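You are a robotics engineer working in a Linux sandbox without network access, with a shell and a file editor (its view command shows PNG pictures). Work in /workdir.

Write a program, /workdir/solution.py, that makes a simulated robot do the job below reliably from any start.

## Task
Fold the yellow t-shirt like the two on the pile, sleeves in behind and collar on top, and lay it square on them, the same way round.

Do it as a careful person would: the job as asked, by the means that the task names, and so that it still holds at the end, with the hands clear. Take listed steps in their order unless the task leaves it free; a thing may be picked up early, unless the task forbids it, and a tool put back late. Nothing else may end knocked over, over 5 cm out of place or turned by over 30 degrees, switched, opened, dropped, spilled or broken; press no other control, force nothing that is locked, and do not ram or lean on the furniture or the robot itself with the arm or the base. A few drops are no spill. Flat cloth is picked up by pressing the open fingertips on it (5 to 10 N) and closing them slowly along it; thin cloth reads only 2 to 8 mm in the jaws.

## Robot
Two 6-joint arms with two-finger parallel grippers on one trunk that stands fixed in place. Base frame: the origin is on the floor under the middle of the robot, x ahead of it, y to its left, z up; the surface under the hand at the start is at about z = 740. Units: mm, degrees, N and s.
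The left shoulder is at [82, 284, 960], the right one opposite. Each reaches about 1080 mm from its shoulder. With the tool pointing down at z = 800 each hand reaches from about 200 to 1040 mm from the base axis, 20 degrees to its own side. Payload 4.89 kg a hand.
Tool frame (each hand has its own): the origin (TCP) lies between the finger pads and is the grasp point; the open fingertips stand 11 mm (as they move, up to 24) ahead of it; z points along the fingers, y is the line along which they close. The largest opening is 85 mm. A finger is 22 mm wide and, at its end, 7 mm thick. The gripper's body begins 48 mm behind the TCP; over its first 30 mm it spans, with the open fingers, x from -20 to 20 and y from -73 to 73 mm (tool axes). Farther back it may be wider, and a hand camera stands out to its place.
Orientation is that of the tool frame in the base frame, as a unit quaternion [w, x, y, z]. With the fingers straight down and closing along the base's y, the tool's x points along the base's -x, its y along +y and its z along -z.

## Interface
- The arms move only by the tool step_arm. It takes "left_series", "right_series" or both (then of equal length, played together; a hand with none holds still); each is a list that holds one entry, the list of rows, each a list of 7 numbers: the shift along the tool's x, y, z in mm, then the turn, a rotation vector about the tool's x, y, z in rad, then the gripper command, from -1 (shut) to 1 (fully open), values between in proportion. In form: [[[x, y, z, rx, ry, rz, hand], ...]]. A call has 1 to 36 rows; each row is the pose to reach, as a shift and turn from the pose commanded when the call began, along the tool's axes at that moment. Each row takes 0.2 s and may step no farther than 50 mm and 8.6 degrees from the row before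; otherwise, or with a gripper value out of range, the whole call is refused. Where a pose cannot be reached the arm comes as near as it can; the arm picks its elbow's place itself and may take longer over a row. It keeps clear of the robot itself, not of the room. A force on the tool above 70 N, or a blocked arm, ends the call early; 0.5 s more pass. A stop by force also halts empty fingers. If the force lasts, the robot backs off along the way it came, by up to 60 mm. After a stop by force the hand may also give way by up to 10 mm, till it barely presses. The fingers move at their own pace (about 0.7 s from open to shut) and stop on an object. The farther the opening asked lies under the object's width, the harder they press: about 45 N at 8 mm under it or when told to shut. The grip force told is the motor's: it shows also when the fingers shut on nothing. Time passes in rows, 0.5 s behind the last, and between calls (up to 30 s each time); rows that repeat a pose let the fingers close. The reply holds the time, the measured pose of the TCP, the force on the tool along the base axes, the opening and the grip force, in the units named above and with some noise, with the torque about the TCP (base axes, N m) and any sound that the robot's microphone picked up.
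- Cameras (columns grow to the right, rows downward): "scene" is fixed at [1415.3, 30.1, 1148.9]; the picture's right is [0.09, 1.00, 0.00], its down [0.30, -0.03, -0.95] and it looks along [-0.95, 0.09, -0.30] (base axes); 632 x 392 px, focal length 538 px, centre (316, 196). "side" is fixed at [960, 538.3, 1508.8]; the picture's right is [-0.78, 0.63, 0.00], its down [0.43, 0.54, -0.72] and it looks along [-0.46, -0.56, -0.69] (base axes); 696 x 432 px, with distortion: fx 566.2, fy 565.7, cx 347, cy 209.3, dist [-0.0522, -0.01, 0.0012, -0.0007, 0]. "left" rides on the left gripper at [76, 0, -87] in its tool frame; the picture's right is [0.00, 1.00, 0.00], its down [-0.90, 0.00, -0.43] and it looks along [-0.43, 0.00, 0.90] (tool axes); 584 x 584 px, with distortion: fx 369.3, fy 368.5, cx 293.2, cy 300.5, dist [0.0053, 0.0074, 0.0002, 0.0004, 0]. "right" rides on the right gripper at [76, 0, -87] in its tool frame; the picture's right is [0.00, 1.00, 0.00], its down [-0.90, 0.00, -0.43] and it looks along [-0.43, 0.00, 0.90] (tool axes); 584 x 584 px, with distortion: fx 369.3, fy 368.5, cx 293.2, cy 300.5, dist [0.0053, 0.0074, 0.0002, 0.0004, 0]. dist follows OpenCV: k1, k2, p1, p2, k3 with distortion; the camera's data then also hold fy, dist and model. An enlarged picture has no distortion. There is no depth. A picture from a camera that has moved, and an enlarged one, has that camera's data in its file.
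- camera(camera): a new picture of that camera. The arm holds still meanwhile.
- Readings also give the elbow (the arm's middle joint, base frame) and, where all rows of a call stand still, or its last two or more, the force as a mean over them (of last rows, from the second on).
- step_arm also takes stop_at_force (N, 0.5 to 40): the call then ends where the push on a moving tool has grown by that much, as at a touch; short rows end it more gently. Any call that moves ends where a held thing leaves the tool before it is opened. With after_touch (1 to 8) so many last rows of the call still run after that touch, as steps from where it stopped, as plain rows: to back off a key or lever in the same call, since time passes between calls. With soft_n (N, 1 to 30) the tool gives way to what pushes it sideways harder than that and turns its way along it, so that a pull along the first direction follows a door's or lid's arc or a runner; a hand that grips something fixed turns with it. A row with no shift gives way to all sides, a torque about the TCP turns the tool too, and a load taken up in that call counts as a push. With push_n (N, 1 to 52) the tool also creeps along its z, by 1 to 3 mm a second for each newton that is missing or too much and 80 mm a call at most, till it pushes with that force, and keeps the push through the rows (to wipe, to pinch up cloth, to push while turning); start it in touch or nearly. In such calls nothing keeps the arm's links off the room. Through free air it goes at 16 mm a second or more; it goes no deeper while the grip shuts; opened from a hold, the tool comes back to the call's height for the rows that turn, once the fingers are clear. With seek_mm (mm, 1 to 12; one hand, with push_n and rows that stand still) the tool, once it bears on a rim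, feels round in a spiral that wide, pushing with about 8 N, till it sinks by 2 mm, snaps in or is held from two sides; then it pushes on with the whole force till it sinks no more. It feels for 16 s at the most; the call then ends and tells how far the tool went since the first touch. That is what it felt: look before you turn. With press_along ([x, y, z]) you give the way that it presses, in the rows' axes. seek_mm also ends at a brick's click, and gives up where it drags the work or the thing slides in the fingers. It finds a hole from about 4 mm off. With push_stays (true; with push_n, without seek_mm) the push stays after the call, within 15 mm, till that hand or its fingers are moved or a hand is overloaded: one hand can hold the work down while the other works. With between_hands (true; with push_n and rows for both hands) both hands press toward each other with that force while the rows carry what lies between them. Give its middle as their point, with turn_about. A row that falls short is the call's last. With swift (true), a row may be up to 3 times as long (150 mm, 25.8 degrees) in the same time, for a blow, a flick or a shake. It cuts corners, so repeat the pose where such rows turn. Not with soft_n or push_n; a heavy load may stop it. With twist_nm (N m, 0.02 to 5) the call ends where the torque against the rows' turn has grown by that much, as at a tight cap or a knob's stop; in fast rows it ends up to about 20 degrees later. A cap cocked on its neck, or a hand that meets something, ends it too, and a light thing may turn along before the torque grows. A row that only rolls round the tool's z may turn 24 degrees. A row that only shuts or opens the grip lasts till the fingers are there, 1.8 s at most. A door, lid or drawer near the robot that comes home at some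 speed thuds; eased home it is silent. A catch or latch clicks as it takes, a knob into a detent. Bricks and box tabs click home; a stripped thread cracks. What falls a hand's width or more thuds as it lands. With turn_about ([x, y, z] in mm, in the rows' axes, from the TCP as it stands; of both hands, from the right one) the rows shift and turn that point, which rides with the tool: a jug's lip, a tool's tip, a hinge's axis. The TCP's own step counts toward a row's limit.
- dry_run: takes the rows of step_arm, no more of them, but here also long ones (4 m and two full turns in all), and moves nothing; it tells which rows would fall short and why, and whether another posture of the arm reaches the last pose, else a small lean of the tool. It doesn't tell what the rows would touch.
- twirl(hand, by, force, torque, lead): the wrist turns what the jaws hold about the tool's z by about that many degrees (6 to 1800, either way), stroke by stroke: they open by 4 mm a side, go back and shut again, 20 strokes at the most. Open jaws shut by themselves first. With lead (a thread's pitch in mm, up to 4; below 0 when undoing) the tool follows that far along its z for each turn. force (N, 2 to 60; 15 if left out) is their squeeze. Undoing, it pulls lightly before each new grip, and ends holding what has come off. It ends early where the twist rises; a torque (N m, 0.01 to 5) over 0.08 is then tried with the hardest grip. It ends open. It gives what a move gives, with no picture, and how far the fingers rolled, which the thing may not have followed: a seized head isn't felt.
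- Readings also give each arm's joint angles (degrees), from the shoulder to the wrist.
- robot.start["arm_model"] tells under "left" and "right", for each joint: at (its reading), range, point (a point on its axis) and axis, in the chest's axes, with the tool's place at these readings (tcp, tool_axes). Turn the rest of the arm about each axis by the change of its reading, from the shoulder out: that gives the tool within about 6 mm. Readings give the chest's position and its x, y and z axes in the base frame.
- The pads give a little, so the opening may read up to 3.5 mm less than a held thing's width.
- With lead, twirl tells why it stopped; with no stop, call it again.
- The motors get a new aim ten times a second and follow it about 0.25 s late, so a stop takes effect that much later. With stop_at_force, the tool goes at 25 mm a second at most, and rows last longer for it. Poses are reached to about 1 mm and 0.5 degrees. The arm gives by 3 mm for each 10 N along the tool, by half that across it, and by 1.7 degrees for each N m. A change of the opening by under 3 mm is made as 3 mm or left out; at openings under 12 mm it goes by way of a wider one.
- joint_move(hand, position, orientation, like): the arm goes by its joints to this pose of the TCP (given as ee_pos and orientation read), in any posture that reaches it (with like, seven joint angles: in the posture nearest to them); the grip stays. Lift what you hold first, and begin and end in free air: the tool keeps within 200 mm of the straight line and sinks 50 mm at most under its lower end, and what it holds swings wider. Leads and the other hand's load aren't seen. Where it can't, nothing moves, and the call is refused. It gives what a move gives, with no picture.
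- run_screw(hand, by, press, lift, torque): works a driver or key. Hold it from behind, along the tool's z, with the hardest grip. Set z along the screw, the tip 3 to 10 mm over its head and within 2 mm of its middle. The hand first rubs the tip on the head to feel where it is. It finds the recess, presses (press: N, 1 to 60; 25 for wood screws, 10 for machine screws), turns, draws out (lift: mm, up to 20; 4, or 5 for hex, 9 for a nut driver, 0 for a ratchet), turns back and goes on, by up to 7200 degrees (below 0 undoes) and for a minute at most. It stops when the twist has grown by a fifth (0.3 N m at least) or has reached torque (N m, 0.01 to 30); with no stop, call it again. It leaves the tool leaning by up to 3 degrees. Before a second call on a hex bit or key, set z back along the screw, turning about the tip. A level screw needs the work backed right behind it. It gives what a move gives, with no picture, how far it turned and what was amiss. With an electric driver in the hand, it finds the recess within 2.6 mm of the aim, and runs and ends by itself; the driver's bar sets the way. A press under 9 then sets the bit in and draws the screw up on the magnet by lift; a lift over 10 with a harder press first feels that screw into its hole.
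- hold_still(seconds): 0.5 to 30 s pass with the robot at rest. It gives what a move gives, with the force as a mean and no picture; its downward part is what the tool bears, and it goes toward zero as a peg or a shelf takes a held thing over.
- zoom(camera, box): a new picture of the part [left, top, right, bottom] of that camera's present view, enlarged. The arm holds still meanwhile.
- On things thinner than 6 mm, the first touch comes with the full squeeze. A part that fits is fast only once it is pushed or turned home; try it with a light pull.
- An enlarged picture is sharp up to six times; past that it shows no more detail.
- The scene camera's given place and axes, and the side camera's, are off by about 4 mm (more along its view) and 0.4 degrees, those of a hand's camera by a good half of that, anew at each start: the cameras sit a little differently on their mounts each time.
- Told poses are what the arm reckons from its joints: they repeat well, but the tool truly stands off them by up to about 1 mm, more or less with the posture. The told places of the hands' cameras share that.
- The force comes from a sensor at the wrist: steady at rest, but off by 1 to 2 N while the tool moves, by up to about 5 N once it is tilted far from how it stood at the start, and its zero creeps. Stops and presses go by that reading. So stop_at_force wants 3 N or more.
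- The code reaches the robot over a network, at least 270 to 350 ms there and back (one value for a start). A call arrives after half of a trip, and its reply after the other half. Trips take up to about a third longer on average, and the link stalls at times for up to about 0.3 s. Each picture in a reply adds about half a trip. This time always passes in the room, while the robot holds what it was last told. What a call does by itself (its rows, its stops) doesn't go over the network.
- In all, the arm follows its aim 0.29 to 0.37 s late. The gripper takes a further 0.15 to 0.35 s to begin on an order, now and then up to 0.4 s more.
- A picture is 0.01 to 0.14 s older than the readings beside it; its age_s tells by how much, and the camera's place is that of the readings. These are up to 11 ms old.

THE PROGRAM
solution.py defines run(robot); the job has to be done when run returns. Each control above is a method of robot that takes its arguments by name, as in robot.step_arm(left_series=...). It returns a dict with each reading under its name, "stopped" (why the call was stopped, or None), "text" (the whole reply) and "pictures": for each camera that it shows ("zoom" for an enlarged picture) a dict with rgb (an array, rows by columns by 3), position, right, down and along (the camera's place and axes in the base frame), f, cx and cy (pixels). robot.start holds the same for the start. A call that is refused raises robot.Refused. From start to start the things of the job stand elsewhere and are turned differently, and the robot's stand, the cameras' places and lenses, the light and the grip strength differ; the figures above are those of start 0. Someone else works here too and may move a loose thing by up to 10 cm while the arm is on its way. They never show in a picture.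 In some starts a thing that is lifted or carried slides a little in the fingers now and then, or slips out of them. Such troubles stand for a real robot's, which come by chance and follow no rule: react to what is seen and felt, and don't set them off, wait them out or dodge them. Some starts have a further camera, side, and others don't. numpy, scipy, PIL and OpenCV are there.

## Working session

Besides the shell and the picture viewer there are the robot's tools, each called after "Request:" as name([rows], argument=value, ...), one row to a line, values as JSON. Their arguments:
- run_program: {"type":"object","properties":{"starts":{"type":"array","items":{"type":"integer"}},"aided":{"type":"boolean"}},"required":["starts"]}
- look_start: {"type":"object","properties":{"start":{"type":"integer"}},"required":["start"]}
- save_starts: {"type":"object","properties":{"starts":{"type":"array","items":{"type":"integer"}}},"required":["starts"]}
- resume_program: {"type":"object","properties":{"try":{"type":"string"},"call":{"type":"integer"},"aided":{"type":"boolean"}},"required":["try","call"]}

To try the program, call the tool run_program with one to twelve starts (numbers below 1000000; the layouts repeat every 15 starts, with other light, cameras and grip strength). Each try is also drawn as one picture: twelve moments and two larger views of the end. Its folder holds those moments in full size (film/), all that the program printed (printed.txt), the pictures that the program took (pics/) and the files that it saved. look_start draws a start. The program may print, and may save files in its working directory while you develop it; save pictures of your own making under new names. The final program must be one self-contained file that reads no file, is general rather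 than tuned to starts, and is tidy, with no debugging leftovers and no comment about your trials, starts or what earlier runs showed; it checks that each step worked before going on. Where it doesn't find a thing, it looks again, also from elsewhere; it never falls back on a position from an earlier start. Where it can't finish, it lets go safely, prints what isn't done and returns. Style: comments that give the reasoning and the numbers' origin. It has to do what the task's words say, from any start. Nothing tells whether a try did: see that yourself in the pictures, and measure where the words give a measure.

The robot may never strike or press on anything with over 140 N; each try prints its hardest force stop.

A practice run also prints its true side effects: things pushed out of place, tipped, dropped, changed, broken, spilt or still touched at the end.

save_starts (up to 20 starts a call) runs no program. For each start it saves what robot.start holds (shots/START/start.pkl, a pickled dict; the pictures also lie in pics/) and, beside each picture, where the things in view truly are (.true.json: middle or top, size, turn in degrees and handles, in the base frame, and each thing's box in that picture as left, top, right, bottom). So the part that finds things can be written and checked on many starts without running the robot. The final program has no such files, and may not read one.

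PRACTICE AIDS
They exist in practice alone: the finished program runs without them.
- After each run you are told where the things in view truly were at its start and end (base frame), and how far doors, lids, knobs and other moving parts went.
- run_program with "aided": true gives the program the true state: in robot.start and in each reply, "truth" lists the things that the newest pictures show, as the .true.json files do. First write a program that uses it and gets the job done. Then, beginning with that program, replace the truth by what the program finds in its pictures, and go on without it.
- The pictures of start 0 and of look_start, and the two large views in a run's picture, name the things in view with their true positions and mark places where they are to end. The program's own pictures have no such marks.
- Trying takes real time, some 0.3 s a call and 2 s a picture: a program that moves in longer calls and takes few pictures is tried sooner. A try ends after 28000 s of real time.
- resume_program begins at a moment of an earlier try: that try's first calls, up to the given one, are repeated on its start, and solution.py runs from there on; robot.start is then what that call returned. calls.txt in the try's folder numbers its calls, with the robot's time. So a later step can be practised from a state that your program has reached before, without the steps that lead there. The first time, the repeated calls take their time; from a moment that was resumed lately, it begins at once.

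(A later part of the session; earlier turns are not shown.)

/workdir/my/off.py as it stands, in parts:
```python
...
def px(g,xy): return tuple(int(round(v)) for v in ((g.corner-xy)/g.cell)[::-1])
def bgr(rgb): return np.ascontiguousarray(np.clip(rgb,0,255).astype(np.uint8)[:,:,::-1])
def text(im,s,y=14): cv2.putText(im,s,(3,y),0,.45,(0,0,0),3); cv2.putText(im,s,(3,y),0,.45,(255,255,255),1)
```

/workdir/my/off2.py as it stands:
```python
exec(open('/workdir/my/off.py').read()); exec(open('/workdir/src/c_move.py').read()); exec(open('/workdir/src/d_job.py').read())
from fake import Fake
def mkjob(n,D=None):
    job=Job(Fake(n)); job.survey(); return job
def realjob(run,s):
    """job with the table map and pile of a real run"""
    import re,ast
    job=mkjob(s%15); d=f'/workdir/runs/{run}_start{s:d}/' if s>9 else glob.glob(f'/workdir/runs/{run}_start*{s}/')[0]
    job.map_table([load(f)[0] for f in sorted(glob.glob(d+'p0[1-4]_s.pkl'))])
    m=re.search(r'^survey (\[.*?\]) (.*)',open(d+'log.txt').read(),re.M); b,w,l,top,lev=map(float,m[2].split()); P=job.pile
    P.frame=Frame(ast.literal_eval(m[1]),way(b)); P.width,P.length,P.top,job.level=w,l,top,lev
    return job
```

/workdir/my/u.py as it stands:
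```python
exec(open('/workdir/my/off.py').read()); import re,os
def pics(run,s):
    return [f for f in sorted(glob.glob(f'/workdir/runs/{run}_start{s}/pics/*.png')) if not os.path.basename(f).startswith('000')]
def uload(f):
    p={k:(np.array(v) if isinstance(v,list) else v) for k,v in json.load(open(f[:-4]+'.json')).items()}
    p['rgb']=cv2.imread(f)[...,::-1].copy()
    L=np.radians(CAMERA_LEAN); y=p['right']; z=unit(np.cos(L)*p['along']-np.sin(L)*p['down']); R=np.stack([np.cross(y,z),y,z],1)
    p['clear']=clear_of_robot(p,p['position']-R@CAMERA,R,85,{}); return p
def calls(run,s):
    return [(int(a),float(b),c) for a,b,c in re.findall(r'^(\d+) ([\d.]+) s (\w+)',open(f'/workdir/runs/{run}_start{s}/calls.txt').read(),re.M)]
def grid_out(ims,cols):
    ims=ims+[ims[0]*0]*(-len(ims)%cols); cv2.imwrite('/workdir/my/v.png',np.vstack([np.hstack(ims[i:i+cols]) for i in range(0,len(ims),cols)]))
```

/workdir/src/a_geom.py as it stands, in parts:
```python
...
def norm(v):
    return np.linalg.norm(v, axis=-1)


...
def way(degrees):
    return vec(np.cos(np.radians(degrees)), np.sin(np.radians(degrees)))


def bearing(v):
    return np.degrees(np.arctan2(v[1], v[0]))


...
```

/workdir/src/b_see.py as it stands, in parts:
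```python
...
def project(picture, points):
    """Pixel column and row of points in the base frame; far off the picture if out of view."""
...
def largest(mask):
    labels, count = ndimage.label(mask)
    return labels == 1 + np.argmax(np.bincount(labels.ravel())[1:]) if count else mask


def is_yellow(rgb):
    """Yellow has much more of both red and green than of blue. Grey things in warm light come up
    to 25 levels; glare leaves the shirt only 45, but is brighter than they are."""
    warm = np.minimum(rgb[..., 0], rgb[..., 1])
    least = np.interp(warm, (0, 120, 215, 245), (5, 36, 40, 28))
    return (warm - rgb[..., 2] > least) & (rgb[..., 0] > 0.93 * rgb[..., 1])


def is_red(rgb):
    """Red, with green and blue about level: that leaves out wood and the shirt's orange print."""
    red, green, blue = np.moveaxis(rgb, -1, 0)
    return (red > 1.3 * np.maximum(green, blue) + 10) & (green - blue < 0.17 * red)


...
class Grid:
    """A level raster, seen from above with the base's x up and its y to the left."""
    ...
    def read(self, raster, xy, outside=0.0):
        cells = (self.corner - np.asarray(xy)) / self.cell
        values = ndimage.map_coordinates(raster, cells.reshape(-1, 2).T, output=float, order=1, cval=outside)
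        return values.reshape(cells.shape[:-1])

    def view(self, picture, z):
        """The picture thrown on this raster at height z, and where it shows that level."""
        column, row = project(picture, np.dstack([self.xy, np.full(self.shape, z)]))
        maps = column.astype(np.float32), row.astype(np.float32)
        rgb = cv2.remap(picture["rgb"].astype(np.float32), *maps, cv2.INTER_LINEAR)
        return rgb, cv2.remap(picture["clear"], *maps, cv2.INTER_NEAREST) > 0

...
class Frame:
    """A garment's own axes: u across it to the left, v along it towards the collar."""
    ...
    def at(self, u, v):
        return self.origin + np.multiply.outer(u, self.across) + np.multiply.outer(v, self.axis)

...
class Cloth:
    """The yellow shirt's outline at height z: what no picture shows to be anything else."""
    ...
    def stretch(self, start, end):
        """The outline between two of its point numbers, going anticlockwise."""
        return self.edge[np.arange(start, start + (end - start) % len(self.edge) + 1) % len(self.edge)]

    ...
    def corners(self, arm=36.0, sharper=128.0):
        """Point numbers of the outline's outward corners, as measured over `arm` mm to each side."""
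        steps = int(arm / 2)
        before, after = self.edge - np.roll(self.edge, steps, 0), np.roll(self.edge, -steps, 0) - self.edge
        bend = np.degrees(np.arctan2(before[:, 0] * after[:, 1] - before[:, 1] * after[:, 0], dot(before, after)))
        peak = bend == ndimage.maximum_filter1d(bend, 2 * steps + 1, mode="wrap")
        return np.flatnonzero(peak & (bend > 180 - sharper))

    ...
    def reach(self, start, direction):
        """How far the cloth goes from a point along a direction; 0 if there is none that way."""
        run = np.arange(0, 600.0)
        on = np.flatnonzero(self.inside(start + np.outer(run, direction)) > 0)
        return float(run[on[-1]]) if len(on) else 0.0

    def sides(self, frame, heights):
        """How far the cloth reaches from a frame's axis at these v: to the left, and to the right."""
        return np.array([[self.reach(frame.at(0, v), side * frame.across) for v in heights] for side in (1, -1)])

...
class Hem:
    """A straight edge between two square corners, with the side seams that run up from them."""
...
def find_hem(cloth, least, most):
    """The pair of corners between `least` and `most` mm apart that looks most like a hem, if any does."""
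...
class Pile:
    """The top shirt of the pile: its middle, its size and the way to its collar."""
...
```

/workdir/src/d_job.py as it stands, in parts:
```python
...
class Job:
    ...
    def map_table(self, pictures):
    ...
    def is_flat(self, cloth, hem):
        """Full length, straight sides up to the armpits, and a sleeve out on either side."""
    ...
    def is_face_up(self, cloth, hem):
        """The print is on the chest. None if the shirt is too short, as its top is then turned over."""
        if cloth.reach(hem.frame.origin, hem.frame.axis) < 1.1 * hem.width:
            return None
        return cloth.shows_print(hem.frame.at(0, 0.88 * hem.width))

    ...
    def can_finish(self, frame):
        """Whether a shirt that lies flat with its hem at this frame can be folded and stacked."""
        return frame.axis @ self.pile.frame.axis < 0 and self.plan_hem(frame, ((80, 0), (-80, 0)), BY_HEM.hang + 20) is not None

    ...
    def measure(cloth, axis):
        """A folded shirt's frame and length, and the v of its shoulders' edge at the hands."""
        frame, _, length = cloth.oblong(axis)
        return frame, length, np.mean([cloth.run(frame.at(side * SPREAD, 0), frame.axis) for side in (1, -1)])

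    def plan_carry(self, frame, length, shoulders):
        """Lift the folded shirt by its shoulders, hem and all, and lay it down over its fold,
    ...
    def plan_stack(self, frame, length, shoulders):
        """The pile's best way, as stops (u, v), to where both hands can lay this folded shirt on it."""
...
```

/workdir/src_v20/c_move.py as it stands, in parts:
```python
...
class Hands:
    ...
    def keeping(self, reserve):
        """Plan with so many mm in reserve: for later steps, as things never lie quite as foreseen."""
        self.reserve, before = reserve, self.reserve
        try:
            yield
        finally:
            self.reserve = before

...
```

View /workdir/my/v.png

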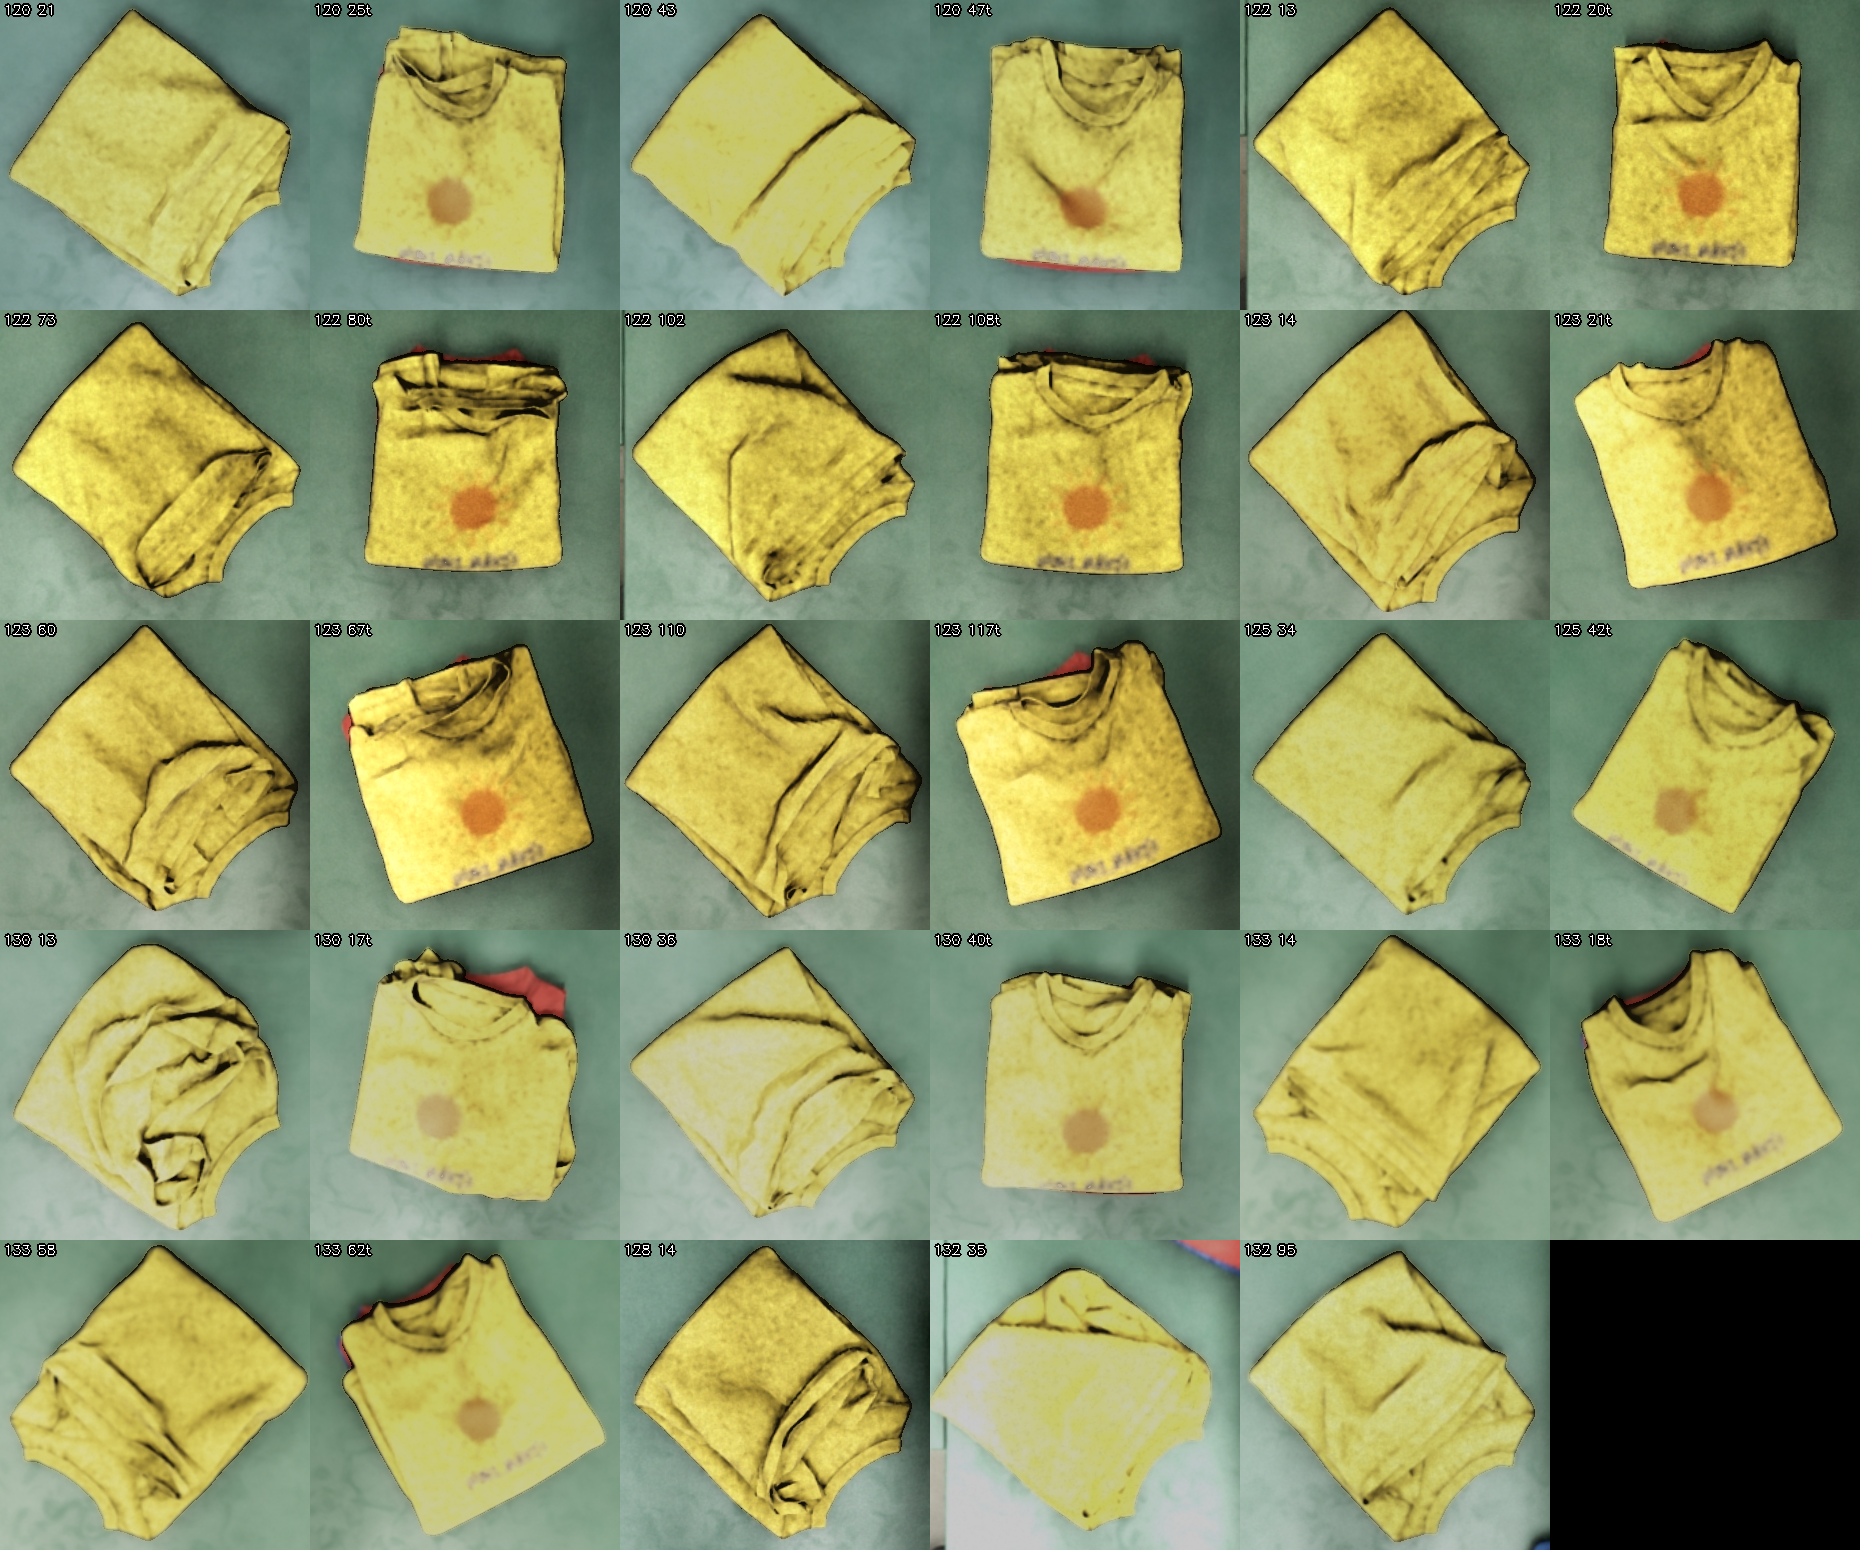

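```bash
cd /workdir; cat > my/u4.py <<'EOF'
exec(open('/workdir/my/off2.py').read()); exec(open('/workdir/my/u.py').read().split('\n',1)[1]); import re,os,time
def ujob(s,run='023'):
    job=mkjob(s%15); P=pics(run,s); job.map_table([uload(f) for f in P[:4]]); job.P=P; job.level=740.
    job.pile=Pile(Grid(job.pile_at,300,1.0),uload(P[5]),782.); job.home0=job.pile.frame; return job
def setpile(job,k):
    p=uload(job.P[k]); g=Grid(p['position'][:2],600,5.); rgb,seen=g.view(p,776.); c=g.xy[largest(is_red(rgb)&seen)].mean(0)
    q=Pile(Grid(c,300,1.0),p,782.); job.pile.frame=Frame(q.frame.origin,q.frame.axis*np.sign(q.frame.axis@job.home0.axis))
    job.home=job.home0 if norm(q.frame.origin-job.home0.origin)>30 else None
def cloth_of(job,k,z=5):
    p=uload(job.P[k]); g=Grid(p['position'][:2],600,5.); rgb,seen=g.view(p,745.); c=g.xy[largest(is_yellow(rgb)&seen)].mean(0); return Cloth(Grid(c,400,2.),[p],job.level+z)
def flat_info(job,c):
    hem=find_hem(c,1.35*job.pile.width,1.95*job.pile.width)
    if not hem:
        hs=[(round(Hem(c,a,b).fault,1),round(norm(c.edge[a]-c.edge[b])),2*len(c.stretch(a,b))) for a,b in itertools.permutations(c.corners(),2) if 200<norm(c.edge[a]-c.edge[b])<400 and 2*len(c.stretch(a,b))<1.4*norm(c.edge[a]-c.edge[b])]
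        return 'no hem',sorted(hs)[:2]
    length,half=c.reach(hem.frame.origin,hem.frame.axis),hem.width/2
    bulge=(c.sides(hem.frame,length*np.linspace(0.1,0.5,5))-half).round().astype(int)
    return f'fault {hem.fault:.1f} flat {job.is_flat(c,hem)} up {job.is_face_up(c,hem)} L/W {length:.0f}/{hem.width:.0f}={length/hem.width:.2f} bulge {bulge.tolist()} slv {(c.sides(hem.frame,length*np.linspace(0.62,0.85,6)).max(1)-half).round()} sh {(c.sides(hem.frame,[length*0.87])[:,0]/half).round(2)} fin {job.can_finish(hem.frame)}'
EOF
cat > my/u5.py <<'EOF'
exec(open('/workdir/my/u4.py').read())
ims=[]
for s,ks in ((132,'13,31,56@38,91@71'),(128,'10,38@36,54@36'),(125,'22,23,31'),(122,'41,42,43,70@51'),(133,'10,50,51,52,53,54'),(130,'10,33'),(127,'22'),(123,'10,56,106')):
    job=ujob(s)
    for k in ks.split(','):
        k,_,q=k.partition('@'); setpile(job,int(q or 5)); c=cloth_of(job,int(k)); print(s,k,flat_info(job,c))
        g=Grid(c.centre,310,2.); im=bgr(g.view(c.picture,745.)[0]); 
        for i in c.corners(): cv2.circle(im,px(g,c.edge[i]),3,(0,0,255),-1)
        text(im,f'{s} {k}'); ims.append(im)
grid_out(ims,6)
EOF
python my/u5.py
```

```text
132 13 ('no hem', [(np.float64(3.5), 339, 366), (np.float64(6.7), 271, 296)])
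132 31 fault 0.4 flat True up False L/W 415/308=1.35 bulge [[0, 1, 0, 0, 1], [1, 1, 2, 0, 0]] slv [36. 22.] sh [1.21 1.08] fin True
132 56 fault 0.3 flat True up True L/W 413/316=1.31 bulge [[1, 1, 0, 1, 1], [1, 1, 0, 3, 5]] slv [33. 38.] sh [1.06 1.13] fin True
132 91 fault 0.4 flat True up False L/W 412/314=1.31 bulge [[6, 5, 5, 5, 6], [-5, -5, -5, -5, -6]] slv [45. 50.] sh [1.18 1.13] fin True
128 10 fault 0.5 flat True up False L/W 421/322=1.31 bulge [[3, 3, 4, 4, 4], [-4, -4, -3, 0, 1]] slv [40. 39.] sh [1.14 1.13] fin True
128 38 fault 0.6 flat True up True L/W 407/323=1.26 bulge [[2, 3, 2, 1, -2], [-1, -2, 0, 0, 2]] slv [16. 47.] sh [1.02 1.07] fin True
128 54 fault 0.8 flat False up False L/W 411/314=1.31 bulge [[-2, -3, -2, -3, -4], [4, 3, 2, 0, -1]] slv [ 9. 49.] sh [0.94 1.04] fin True
125 22 fault 1.9 flat False up False L/W 385/317=1.22 bulge [[0, 3, 2, -1, -1], [-1, -1, -1, -1, -3]] slv [37. 32.] sh [1.07 1.09] fin True
125 23 ('no hem', [])
125 31 fault 0.4 flat True up False L/W 421/321=1.31 bulge [[0, 1, 1, 2, 1], [-1, -1, -1, -2, 0]] slv [46. 42.] sh [1.2  1.21] fin True
122 41 fault 1.4 flat False up False L/W 399/305=1.31 bulge [[3, 0, -1, -6, -10], [1, 3, -2, -5, -12]] slv [24. 36.] sh [0.98 0.66] fin True
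122 42 fault 1.4 flat False up False L/W 399/312=1.28 bulge [[1, -1, -5, -9, -14], [5, 3, -1, -6, -6]] slv [26. 20.] sh [0.97 0.68] fin True
122 43 ('no hem', [(np.float64(7.5), 291, 354), (np.float64(8.4), 382, 524)])
122 70 fault 0.5 flat True up False L/W 417/316=1.32 bulge [[0, 0, 2, 4, 6], [-2, 0, 1, 1, 0]] slv [41. 34.] sh [1.25 1.06] fin True
133 10 fault 0.7 flat True up False L/W 415/319=1.30 bulge [[-1, -1, 1, 2, 2], [0, 1, 0, 1, 2]] slv [76. 33.] sh [1.18 1.15] fin True
133 50 fault 1.0 flat False up False L/W 421/284=1.48 bulge [[4, 3, 6, 7, 9], [-6, -3, -2, -2, -1]] slv [30. 47.] sh [1.09 1.25] fin True
133 51 fault 0.6 flat False up False L/W 423/292=1.45 bulge [[1, 2, 2, 2, 0], [-2, -1, -1, 1, 3]] slv [30. 43.] sh [1.16 1.22] fin True
133 52 fault 0.8 flat False up False L/W 422/294=1.44 bulge [[2, 5, 5, 11, 13], [-6, -3, -1, 0, 3]] slv [90. 47.] sh [1.32 1.23] fin True
133 53 fault 0.8 flat False up False L/W 426/297=1.43 bulge [[-1, -1, 4, 5, 9], [-2, 0, 2, 5, 7]] slv [82. 55.] sh [1.32 1.26] fin True
133 54 fault 0.5 flat True up False L/W 417/317=1.32 bulge [[4, 6, 5, 5, 5], [-4, -4, -3, -3, -3]] slv [80. 33.] sh [1.3  1.18] fin True
130 10 fault 1.7 flat True up False L/W 390/311=1.26 bulge [[-4, 1, 1, 0, 1], [1, 2, 1, 2, 3]] slv [41. 44.] sh [0.86 1.17] fin True
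130 33 fault 0.5 flat True up False L/W 419/318=1.32 bulge [[1, 0, -1, -3, -4], [1, 0, 0, -1, -2]] slv [18. 45.] sh [1.1 1.1] fin True
127 22 fault 0.5 flat True up False L/W 411/313=1.31 bulge [[0, 2, 2, 1, 0], [-2, -1, -1, 0, 1]] slv [33. 41.] sh [1.19 1.18] fin True
123 10 fault 0.4 flat True up False L/W 425/323=1.32 bulge [[1, 1, 1, 3, 5], [-3, -2, -1, 0, 1]] slv [61. 41.] sh [1.03 1.2 ] fin True
123 56 fault 0.3 flat True up False L/W 425/330=1.29 bulge [[3, 1, 3, 3, 1], [-2, -2, -3, -4, -4]] slv [26. 39.] sh [1.14 1.08] fin True
123 106 fault 0.9 flat True up False L/W 416/322=1.29 bulge [[-1, -2, -4, -5, -6], [4, 3, 1, 1, 0]] slv [22. 46.] sh [1.12 1.19] fin True
```

View /workdir/my/v.png

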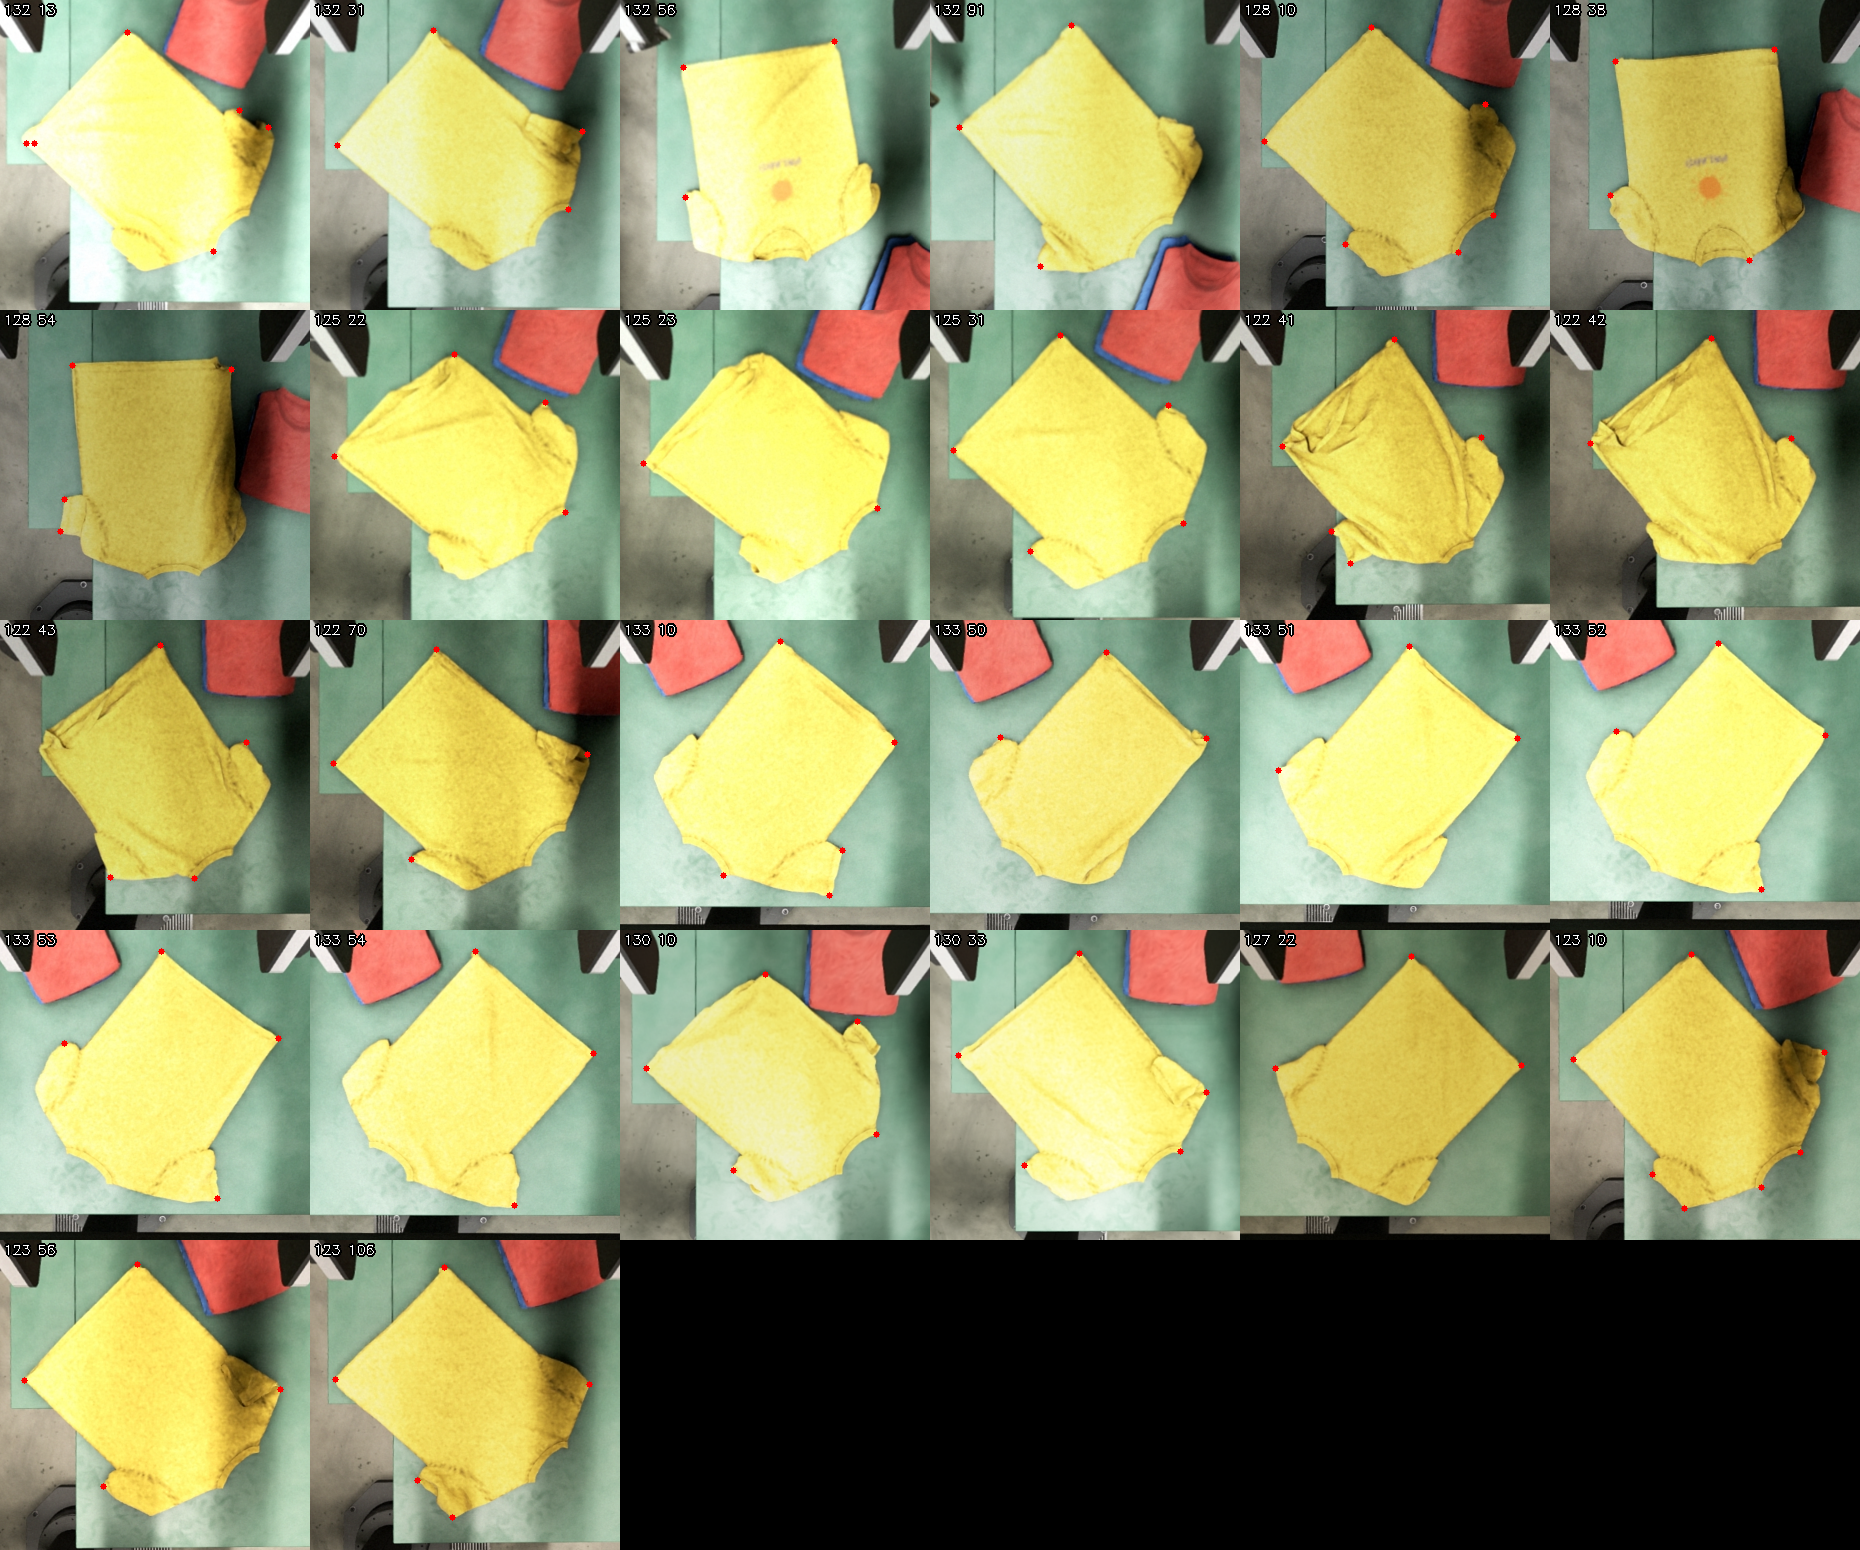

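```bash
cd /workdir; cat > my/u6.py <<'EOF'
exec(open('/workdir/my/u4.py').read())
job=ujob(132); c=cloth_of(job,13); 
i=np.argmax(c.edge[:,1]); cells=((c.grid.corner-c.edge[i])/2).astype(int); print(c.rgb[cells[0],cells[1]-24:cells[1]+40:4].round().astype(int).tolist())
for pk,pk2,k0,k in((36,38,35,39),(96,97,95,98)):
    setpile(job,pk); ax=way(-135); c0=cloth_of(job,k0,15); m0=job.measure(c0,ax); print('before',job.pile.frame.origin.round(),round(bearing(job.pile.frame.axis)),m0[0].origin.round(),round(bearing(m0[0].axis)),m0[1:])
    for res in (12,0):
        with job.hands.keeping(res): st=job.plan_stack(*m0)
        print(res,st and [job.pile.frame.at(*x).round() for x in st])
    setpile(job,pk2); c=cloth_of(job,k,15); m=job.measure(c,ax); print('after',job.pile.frame.origin.round(),round(bearing(job.pile.frame.axis)),m[0].origin.round(),round(bearing(m[0].axis)),m[1:], job.plan_carry(*m) is not None, job.plan_carry(*m0) is not None)
    for res in (12,0):
        with job.hands.keeping(res): st=job.plan_stack(*m)
        print(res,st and [job.pile.frame.at(*x).round() for x in st])
EOF
python my/u6.py; cat my/fake.py | head -120
```

```text
[[198, 195, 178], [202, 199, 181], [204, 244, 220], [212, 250, 228], [209, 247, 226], [199, 239, 215], [246, 254, 217], [255, 255, 221], [254, 255, 215], [253, 253, 225], [255, 255, 232], [254, 255, 234], [255, 255, 235], [254, 253, 226], [255, 255, 227], [254, 254, 205]]
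before [ 814. -431.] -23 [ 582. -266.] -136 (np.float64(216.74538089061252), np.float64(93.5))
12 [array([ 814., -431.]), array([ 726., -632.]), array([ 433., -505.])]
0 [array([ 814., -431.]), array([ 734., -614.]), array([ 441., -487.])]
after [ 428. -512.] -18 [ 584. -259.] -129 (np.float64(225.94610084553986), np.float64(101.5)) False False
12 None
0 [array([ 428., -512.]), array([ 470., -513.]), array([ 472., -505.])]
before [ 406. -521.] -20 [ 678. -329.] -139 (np.float64(239.2251936089025), np.float64(109.5))
12 [array([ 406., -521.]), array([ 431., -488.]), array([ 439., -490.])]
0 [array([ 406., -521.]), array([ 431., -488.]), array([ 439., -490.])]
after [ 425. -493.] -21 [ 679. -329.] -139 (np.float64(239.8263870669416), np.float64(109.5)) True True
12 [array([ 425., -493.]), array([ 406., -486.]), array([ 421., -448.])]
0 [array([ 425., -493.]), array([ 425., -493.]), array([ 425., -493.])]
"""kinematic stand-in for smoke tests; the shirt is a scripted polygon"""
import pickle,sys,os,numpy as np,cv2,json,glob
from scipy.spatial.transform import Rotation as Ro
EDGE={0:(80,255),1:(-370,265),2:(-70,215),3:(-170,300),4:(-220,260),5:(30,200),7:(330,210),8:(-170,290),9:(-230,295),10:(20,200),11:(30,205),12:(-120,245),13:(330,200),14:(40,205)}
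HP={0:(801,66,839,-186,-93),1:(752,-403,778,-673,-74),2:(703,-82,740,-361,-90),3:(844,-177,880,-485,-69),4:(794,-222,828,-521,-88),5:(708,26,791,-253,-112),7:(733,359,750,60,-90),8:(842,-171,807,-482,-105),9:(836,-206,840,-520,-90),10:(743,20,766,-286,-95),11:(736,29,746,-256,-82),12:(759,-105,808,-429,-114),13:(696,330,749,60,-64),14:(774,52,777,-283,-72)}
HEAP=[(135,40),(135,-20),(85,-55),(40,-115),(-35,-135),(-38,-85),(30,-72),(-40,-70),(-135,-70),(-140,-20),(-110,15),(-50,15),(-90,45),(-55,62),(-15,50),(-70,125),(-45,145),(30,105)]
LAY1=[(0,210),(35,215),(45,165),(290,155),(290,-155),(45,-165),(35,-215),(0,-210)]
FLAT=[(0,155),(240,158),(310,210),(370,170),(418,55),(398,0),(418,-55),(370,-170),(310,-210),(240,-158),(0,-155)]
TOP=[(418,55),(398,0),(418,-55)]; RF=[(370,-170),(310,-210),(240,-158),(0,-155)]; LF=[(0,92),(200,97),(395,88)]
STEPS=[[(0,60),(15,152),(150,100),(395,88)]+TOP+RF,LF+TOP+RF,LF+TOP+[(395,-88),(150,-100),(15,-152),(0,-60)],LF+TOP+[(395,-88),(200,-97),(0,-92)],[(190,95),(395,88)]+TOP+[(395,-88),(190,-95)]]
class Fake:
    class Refused(Exception): pass
    def __init__(s,n):
        s.start=pickle.load(open(f'/workdir/shots/{n}/start.pkl','rb')); s.L=n%15; s.t=0; s.stage=0
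        s.p={h:np.array(s.start[h+'_ee_pos']) for h in('left','right')}; s.R={h:Ro.from_quat(np.roll(s.start[h+'_orientation'],-1)).as_matrix() for h in s.p}; s.w={h:85. for h in s.p}
        s.poly=np.array(HEAP)+HP[s.L][:2]; s.frame=None; s.pile=np.array(HP[s.L][2:4],float)
    def rd(s,st=None):
        r={'t':s.t,'stopped':st,'text':''}
        for h in s.p: r.update({h+'_ee_pos':s.p[h].tolist(),h+'_orientation':np.roll(Ro.from_matrix(s.R[h]).as_quat(),1).tolist(),h+'_grip_width':max(4,round(s.w[h],1)),h+'_contact_force':[0,0,0]})
        d=(s.p['right']-s.p['left']); T=max(0,np.linalg.norm(d)-(430 if s.stage==0 else 285))*.1*(s.w['left']<1); r['left_contact_force']=(T*d/np.linalg.norm(d)).tolist(); r['right_contact_force']=(-T*d/np.linalg.norm(d)).tolist()
        return r
    def hold_still(s,seconds): s.t+=seconds+.4; return s.rd()
    def step_arm(s,left_series=None,right_series=None,stop_at_force=None,**k):
        S={h:np.array(x[0]) for h,x in(('left',left_series),('right',right_series)) if x}; p0=dict(s.p); R0=dict(s.R); s.t+=.85
        for a in S.values():
            assert 1<=len(a)<=36; b=np.vstack([np.zeros(7),a]); assert np.linalg.norm(np.diff(b[:,:3],axis=0),axis=1).max()<=50
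            assert np.degrees((Ro.from_rotvec(b[:-1,3:6]).inv()*Ro.from_rotvec(b[1:,3:6])).magnitude()).max()<=8.6
        for i in range(len(a)):
            s.t+=.2; pl=dict(s.p); w0=s.w[list(S)[0]]; was=all(w<1 for w in s.w.values()); prev=(s.p['left']+s.p['right'])/2
            for h,a in S.items(): s.p[h]=p0[h]+R0[h]@a[i,:3]; s.R[h]=R0[h]@Ro.from_rotvec(a[i,3:6]).as_matrix(); s.w[h]=(a[i,6]+1)*42.5
            mid=(s.p['left']+s.p['right'])/2
            if was and mid[2]>1000: s.hi=mid
            if hasattr(s,'nolay'): pass
            elif was and s.w['left']>1 and 2<=s.stage<6:
                s.stage+=2-s.stage%2; o,v,d=s.frame; s.poly=np.array([o+v*x+d*y for x,y in STEPS[s.stage-3]])
            elif was and s.w['left']>1:
                s.stage+=1; d=(s.p['left']-s.p['right'])[:2]; d/=np.linalg.norm(d); v=np.array([-d[1],d[0]])
                if s.stage<3:
                    v*=np.sign(v@(s.hi-mid)[:2]); s.poly=np.array([mid[:2]+v*(x-15)+d*y for x,y in(LAY1 if s.stage==1 else FLAT)]); s.frame=(mid[:2]-15*v,v,np.array([-v[1],v[0]]))
                else:
                    v=s.frame[1] if s.stage==7 else -v*np.sign(-v[0]); d=np.array([-v[1],v[0]]); mid=sum(s.p[h]+24*s.R[h][:,2] for h in s.p)/2
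                    s.poly=np.array([mid[:2]+v*(x-(345 if s.stage==7 else 345))+d*y for x,y in STEPS[4]])
                    if s.stage==8: s.z=795
            elif len(S)==1 and w0<1 and s.w[h]>1 and s.stage>=2:
                s.stage+=1; o,v,d=s.frame; s.poly=np.array([o+v*x+d*y for x,y in STEPS[s.stage-3]])
            if len(S)==1 and stop_at_force==25:
                mv=(s.p[h]-pl[h])[:2]; go=(i>0)*min(np.linalg.norm(mv),max(0,np.linalg.norm((s.p[h]-p0[h])[:2])-30)); mv*=go/(np.linalg.norm(mv)+1e-9); s.pile=s.pile+mv
                if s.stage>=8: s.poly=s.poly+mv
            if stop_at_force and stop_at_force<5:
                if len(S)==2 and np.linalg.norm(s.p['left']-s.p['right'])>(410 if s.stage==0 else 288): return s.rd('force')
                if len(S)==1:
                    h=list(S)[0]; z=782 if np.linalg.norm(s.p[h][:2]-HP[s.L][2:4])<90 else 740
                    if s.p[h][2]-11<z: s.p[h][2]=z+11; return s.rd('force')
        return s.rd()
    def camera(s,camera):
        if camera=='scene': return {'pictures':{'scene':{'rgb':np.zeros((4,4,3),'u1')}}}
        R=s.R[camera]; P=dict(position=s.p[camera]+R@[76,0,-87],right=R[:,1],down=R@[-.902,0,-.432],along=R@[-.432,0,.902],f=369.,cx=292.,cy=292.)
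        im=np.zeros((584,584,3),np.uint8)+110
        def poly(q,z,c,line=False):
            q=np.array(q,float); q=np.vstack([np.linspace(a,b,30) for a,b in zip(q,np.roll(q,-1,0))]); X=np.c_[q,np.full(len(q),z)]-P['position']; d=np.maximum(X@P['along'],20)
            u=(np.c_[292+369*X@P['right']/d,292+369*X@P['down']/d]*8).astype(np.int32)
            cv2.polylines(im,[u],False,c,2,8,3) if line else cv2.fillPoly(im,[u],c,8,3)
        ye,xe=EDGE[s.L]; poly([(xe,ye),(xe+270,ye),(xe+270,ye+130),(xe+820,ye+130),(xe+820,ye-1200),(xe,ye-1200)],740,(130,170,145))
        a=np.radians(HP[s.L][4]+90); v=np.array([np.cos(a),np.sin(a)]); u=np.array([-v[1],v[0]]); c=s.pile
        poly([c+i*114*v+j*94*u for i,j in((1,1),(1,-1),(-1,-1),(-1,1))],776,(230,100,90)); poly([c+95*v+45*u,c+65*v,c+95*v-45*u],776,(170,70,60),True)
        poly(s.poly,getattr(s,'z',744),(250,230,100)); P['rgb']=im; s.t+=.5
        if s.stage>=8: poly([s.poly.mean(0)-60*v+20*np.array([np.cos(a),np.sin(a)]) for a in np.arange(0,6.2,.5)],795,(250,150,60))
        r={'pictures':{camera:P}}
        if s.stage>1:
            o,v,d=s.frame; r['truth']=[{'name':'yellow t-shirt','own_corners':[[*(o+v*x+d*y),745] for x,y in((0,155),(0,-155),(310,-210),(310,210))],'neck':[*(o+v*388),745]}]
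        return r
if __name__=='__main__':
    os.makedirs('/tmp/fk',exist_ok=True); os.chdir('/tmp/fk'); src=open('/workdir/solution.py').read()
    import time
    for n in map(int,sys.argv[1].split(',')):
        os.system('rm -f /tmp/fk/*'); G={'__name__':'sol'}; exec(compile(src,'/workdir/solution.py','exec'),G); f=Fake(n); t0=time.time(); G['run'](f)
        print('== start',n,'sim',round(f.t),'cpu',round(time.time()-t0,1))
        if os.path.exists('log.txt'): print(''.join(l[:200]+('\n' if len(l)>200 else '') for l in open('log.txt') if len(sys.argv)>2 or not l.startswith(('t=','pic'))),end='')
```

```bash
cd /workdir; cat > my/u7.py <<'EOF'
exec(open('/workdir/my/u4.py').read())
class J: level=740.
ims=[]
for a in sys.argv[1:]:
    s,ks=a.split(':'); J.P=pics('023',s); ks=ks.split(','); c=cloth_of(J,int(ks[0])); hem=find_hem(c,250,370); F=hem.frame
    for k in ks:
        p=uload(J.P[int(k)]); U,V=np.meshgrid(np.arange(215,-215,-1.7),np.arange(460,-30,-1.7)); col,row=project(p,np.dstack([F.at(U,V),np.full(U.shape,748.)]))
        rgb=cv2.remap(p['rgb'].astype('f4'),col.astype('f4'),row.astype('f4'),1); m=is_yellow(rgb); l=rgb[...,0]+rgb[...,1]; md=np.median(l[m]); rgb=rgb*np.clip((1+1.8*(l/md-1))/(l/md+1e-6),0.2,1.3)[...,None]**m[...,None]*(400/md)
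        im=bgr(rgb)
        for u in(-99,0,99): im[::3,int((215-u)/1.7)]=(255,0,0)
        text(im,f'{s} {k}'); ims.append(im)
    ims+=[ims[0]*0]*(-len(ims)%(7 if len(ks)>4 else 1)) if 0 else []
grid_out(ims,7)
EOF
python my/u7.py 127:22,23,24 133:10,11,12,13 129:10,12,13 123:10,11,12,13 124:10,12,13 133:54,55,56,57 131:21,22,23 123:56,57,58,59 122:70,71,72 128:10,11,12,13
```

```text
(no output)
```

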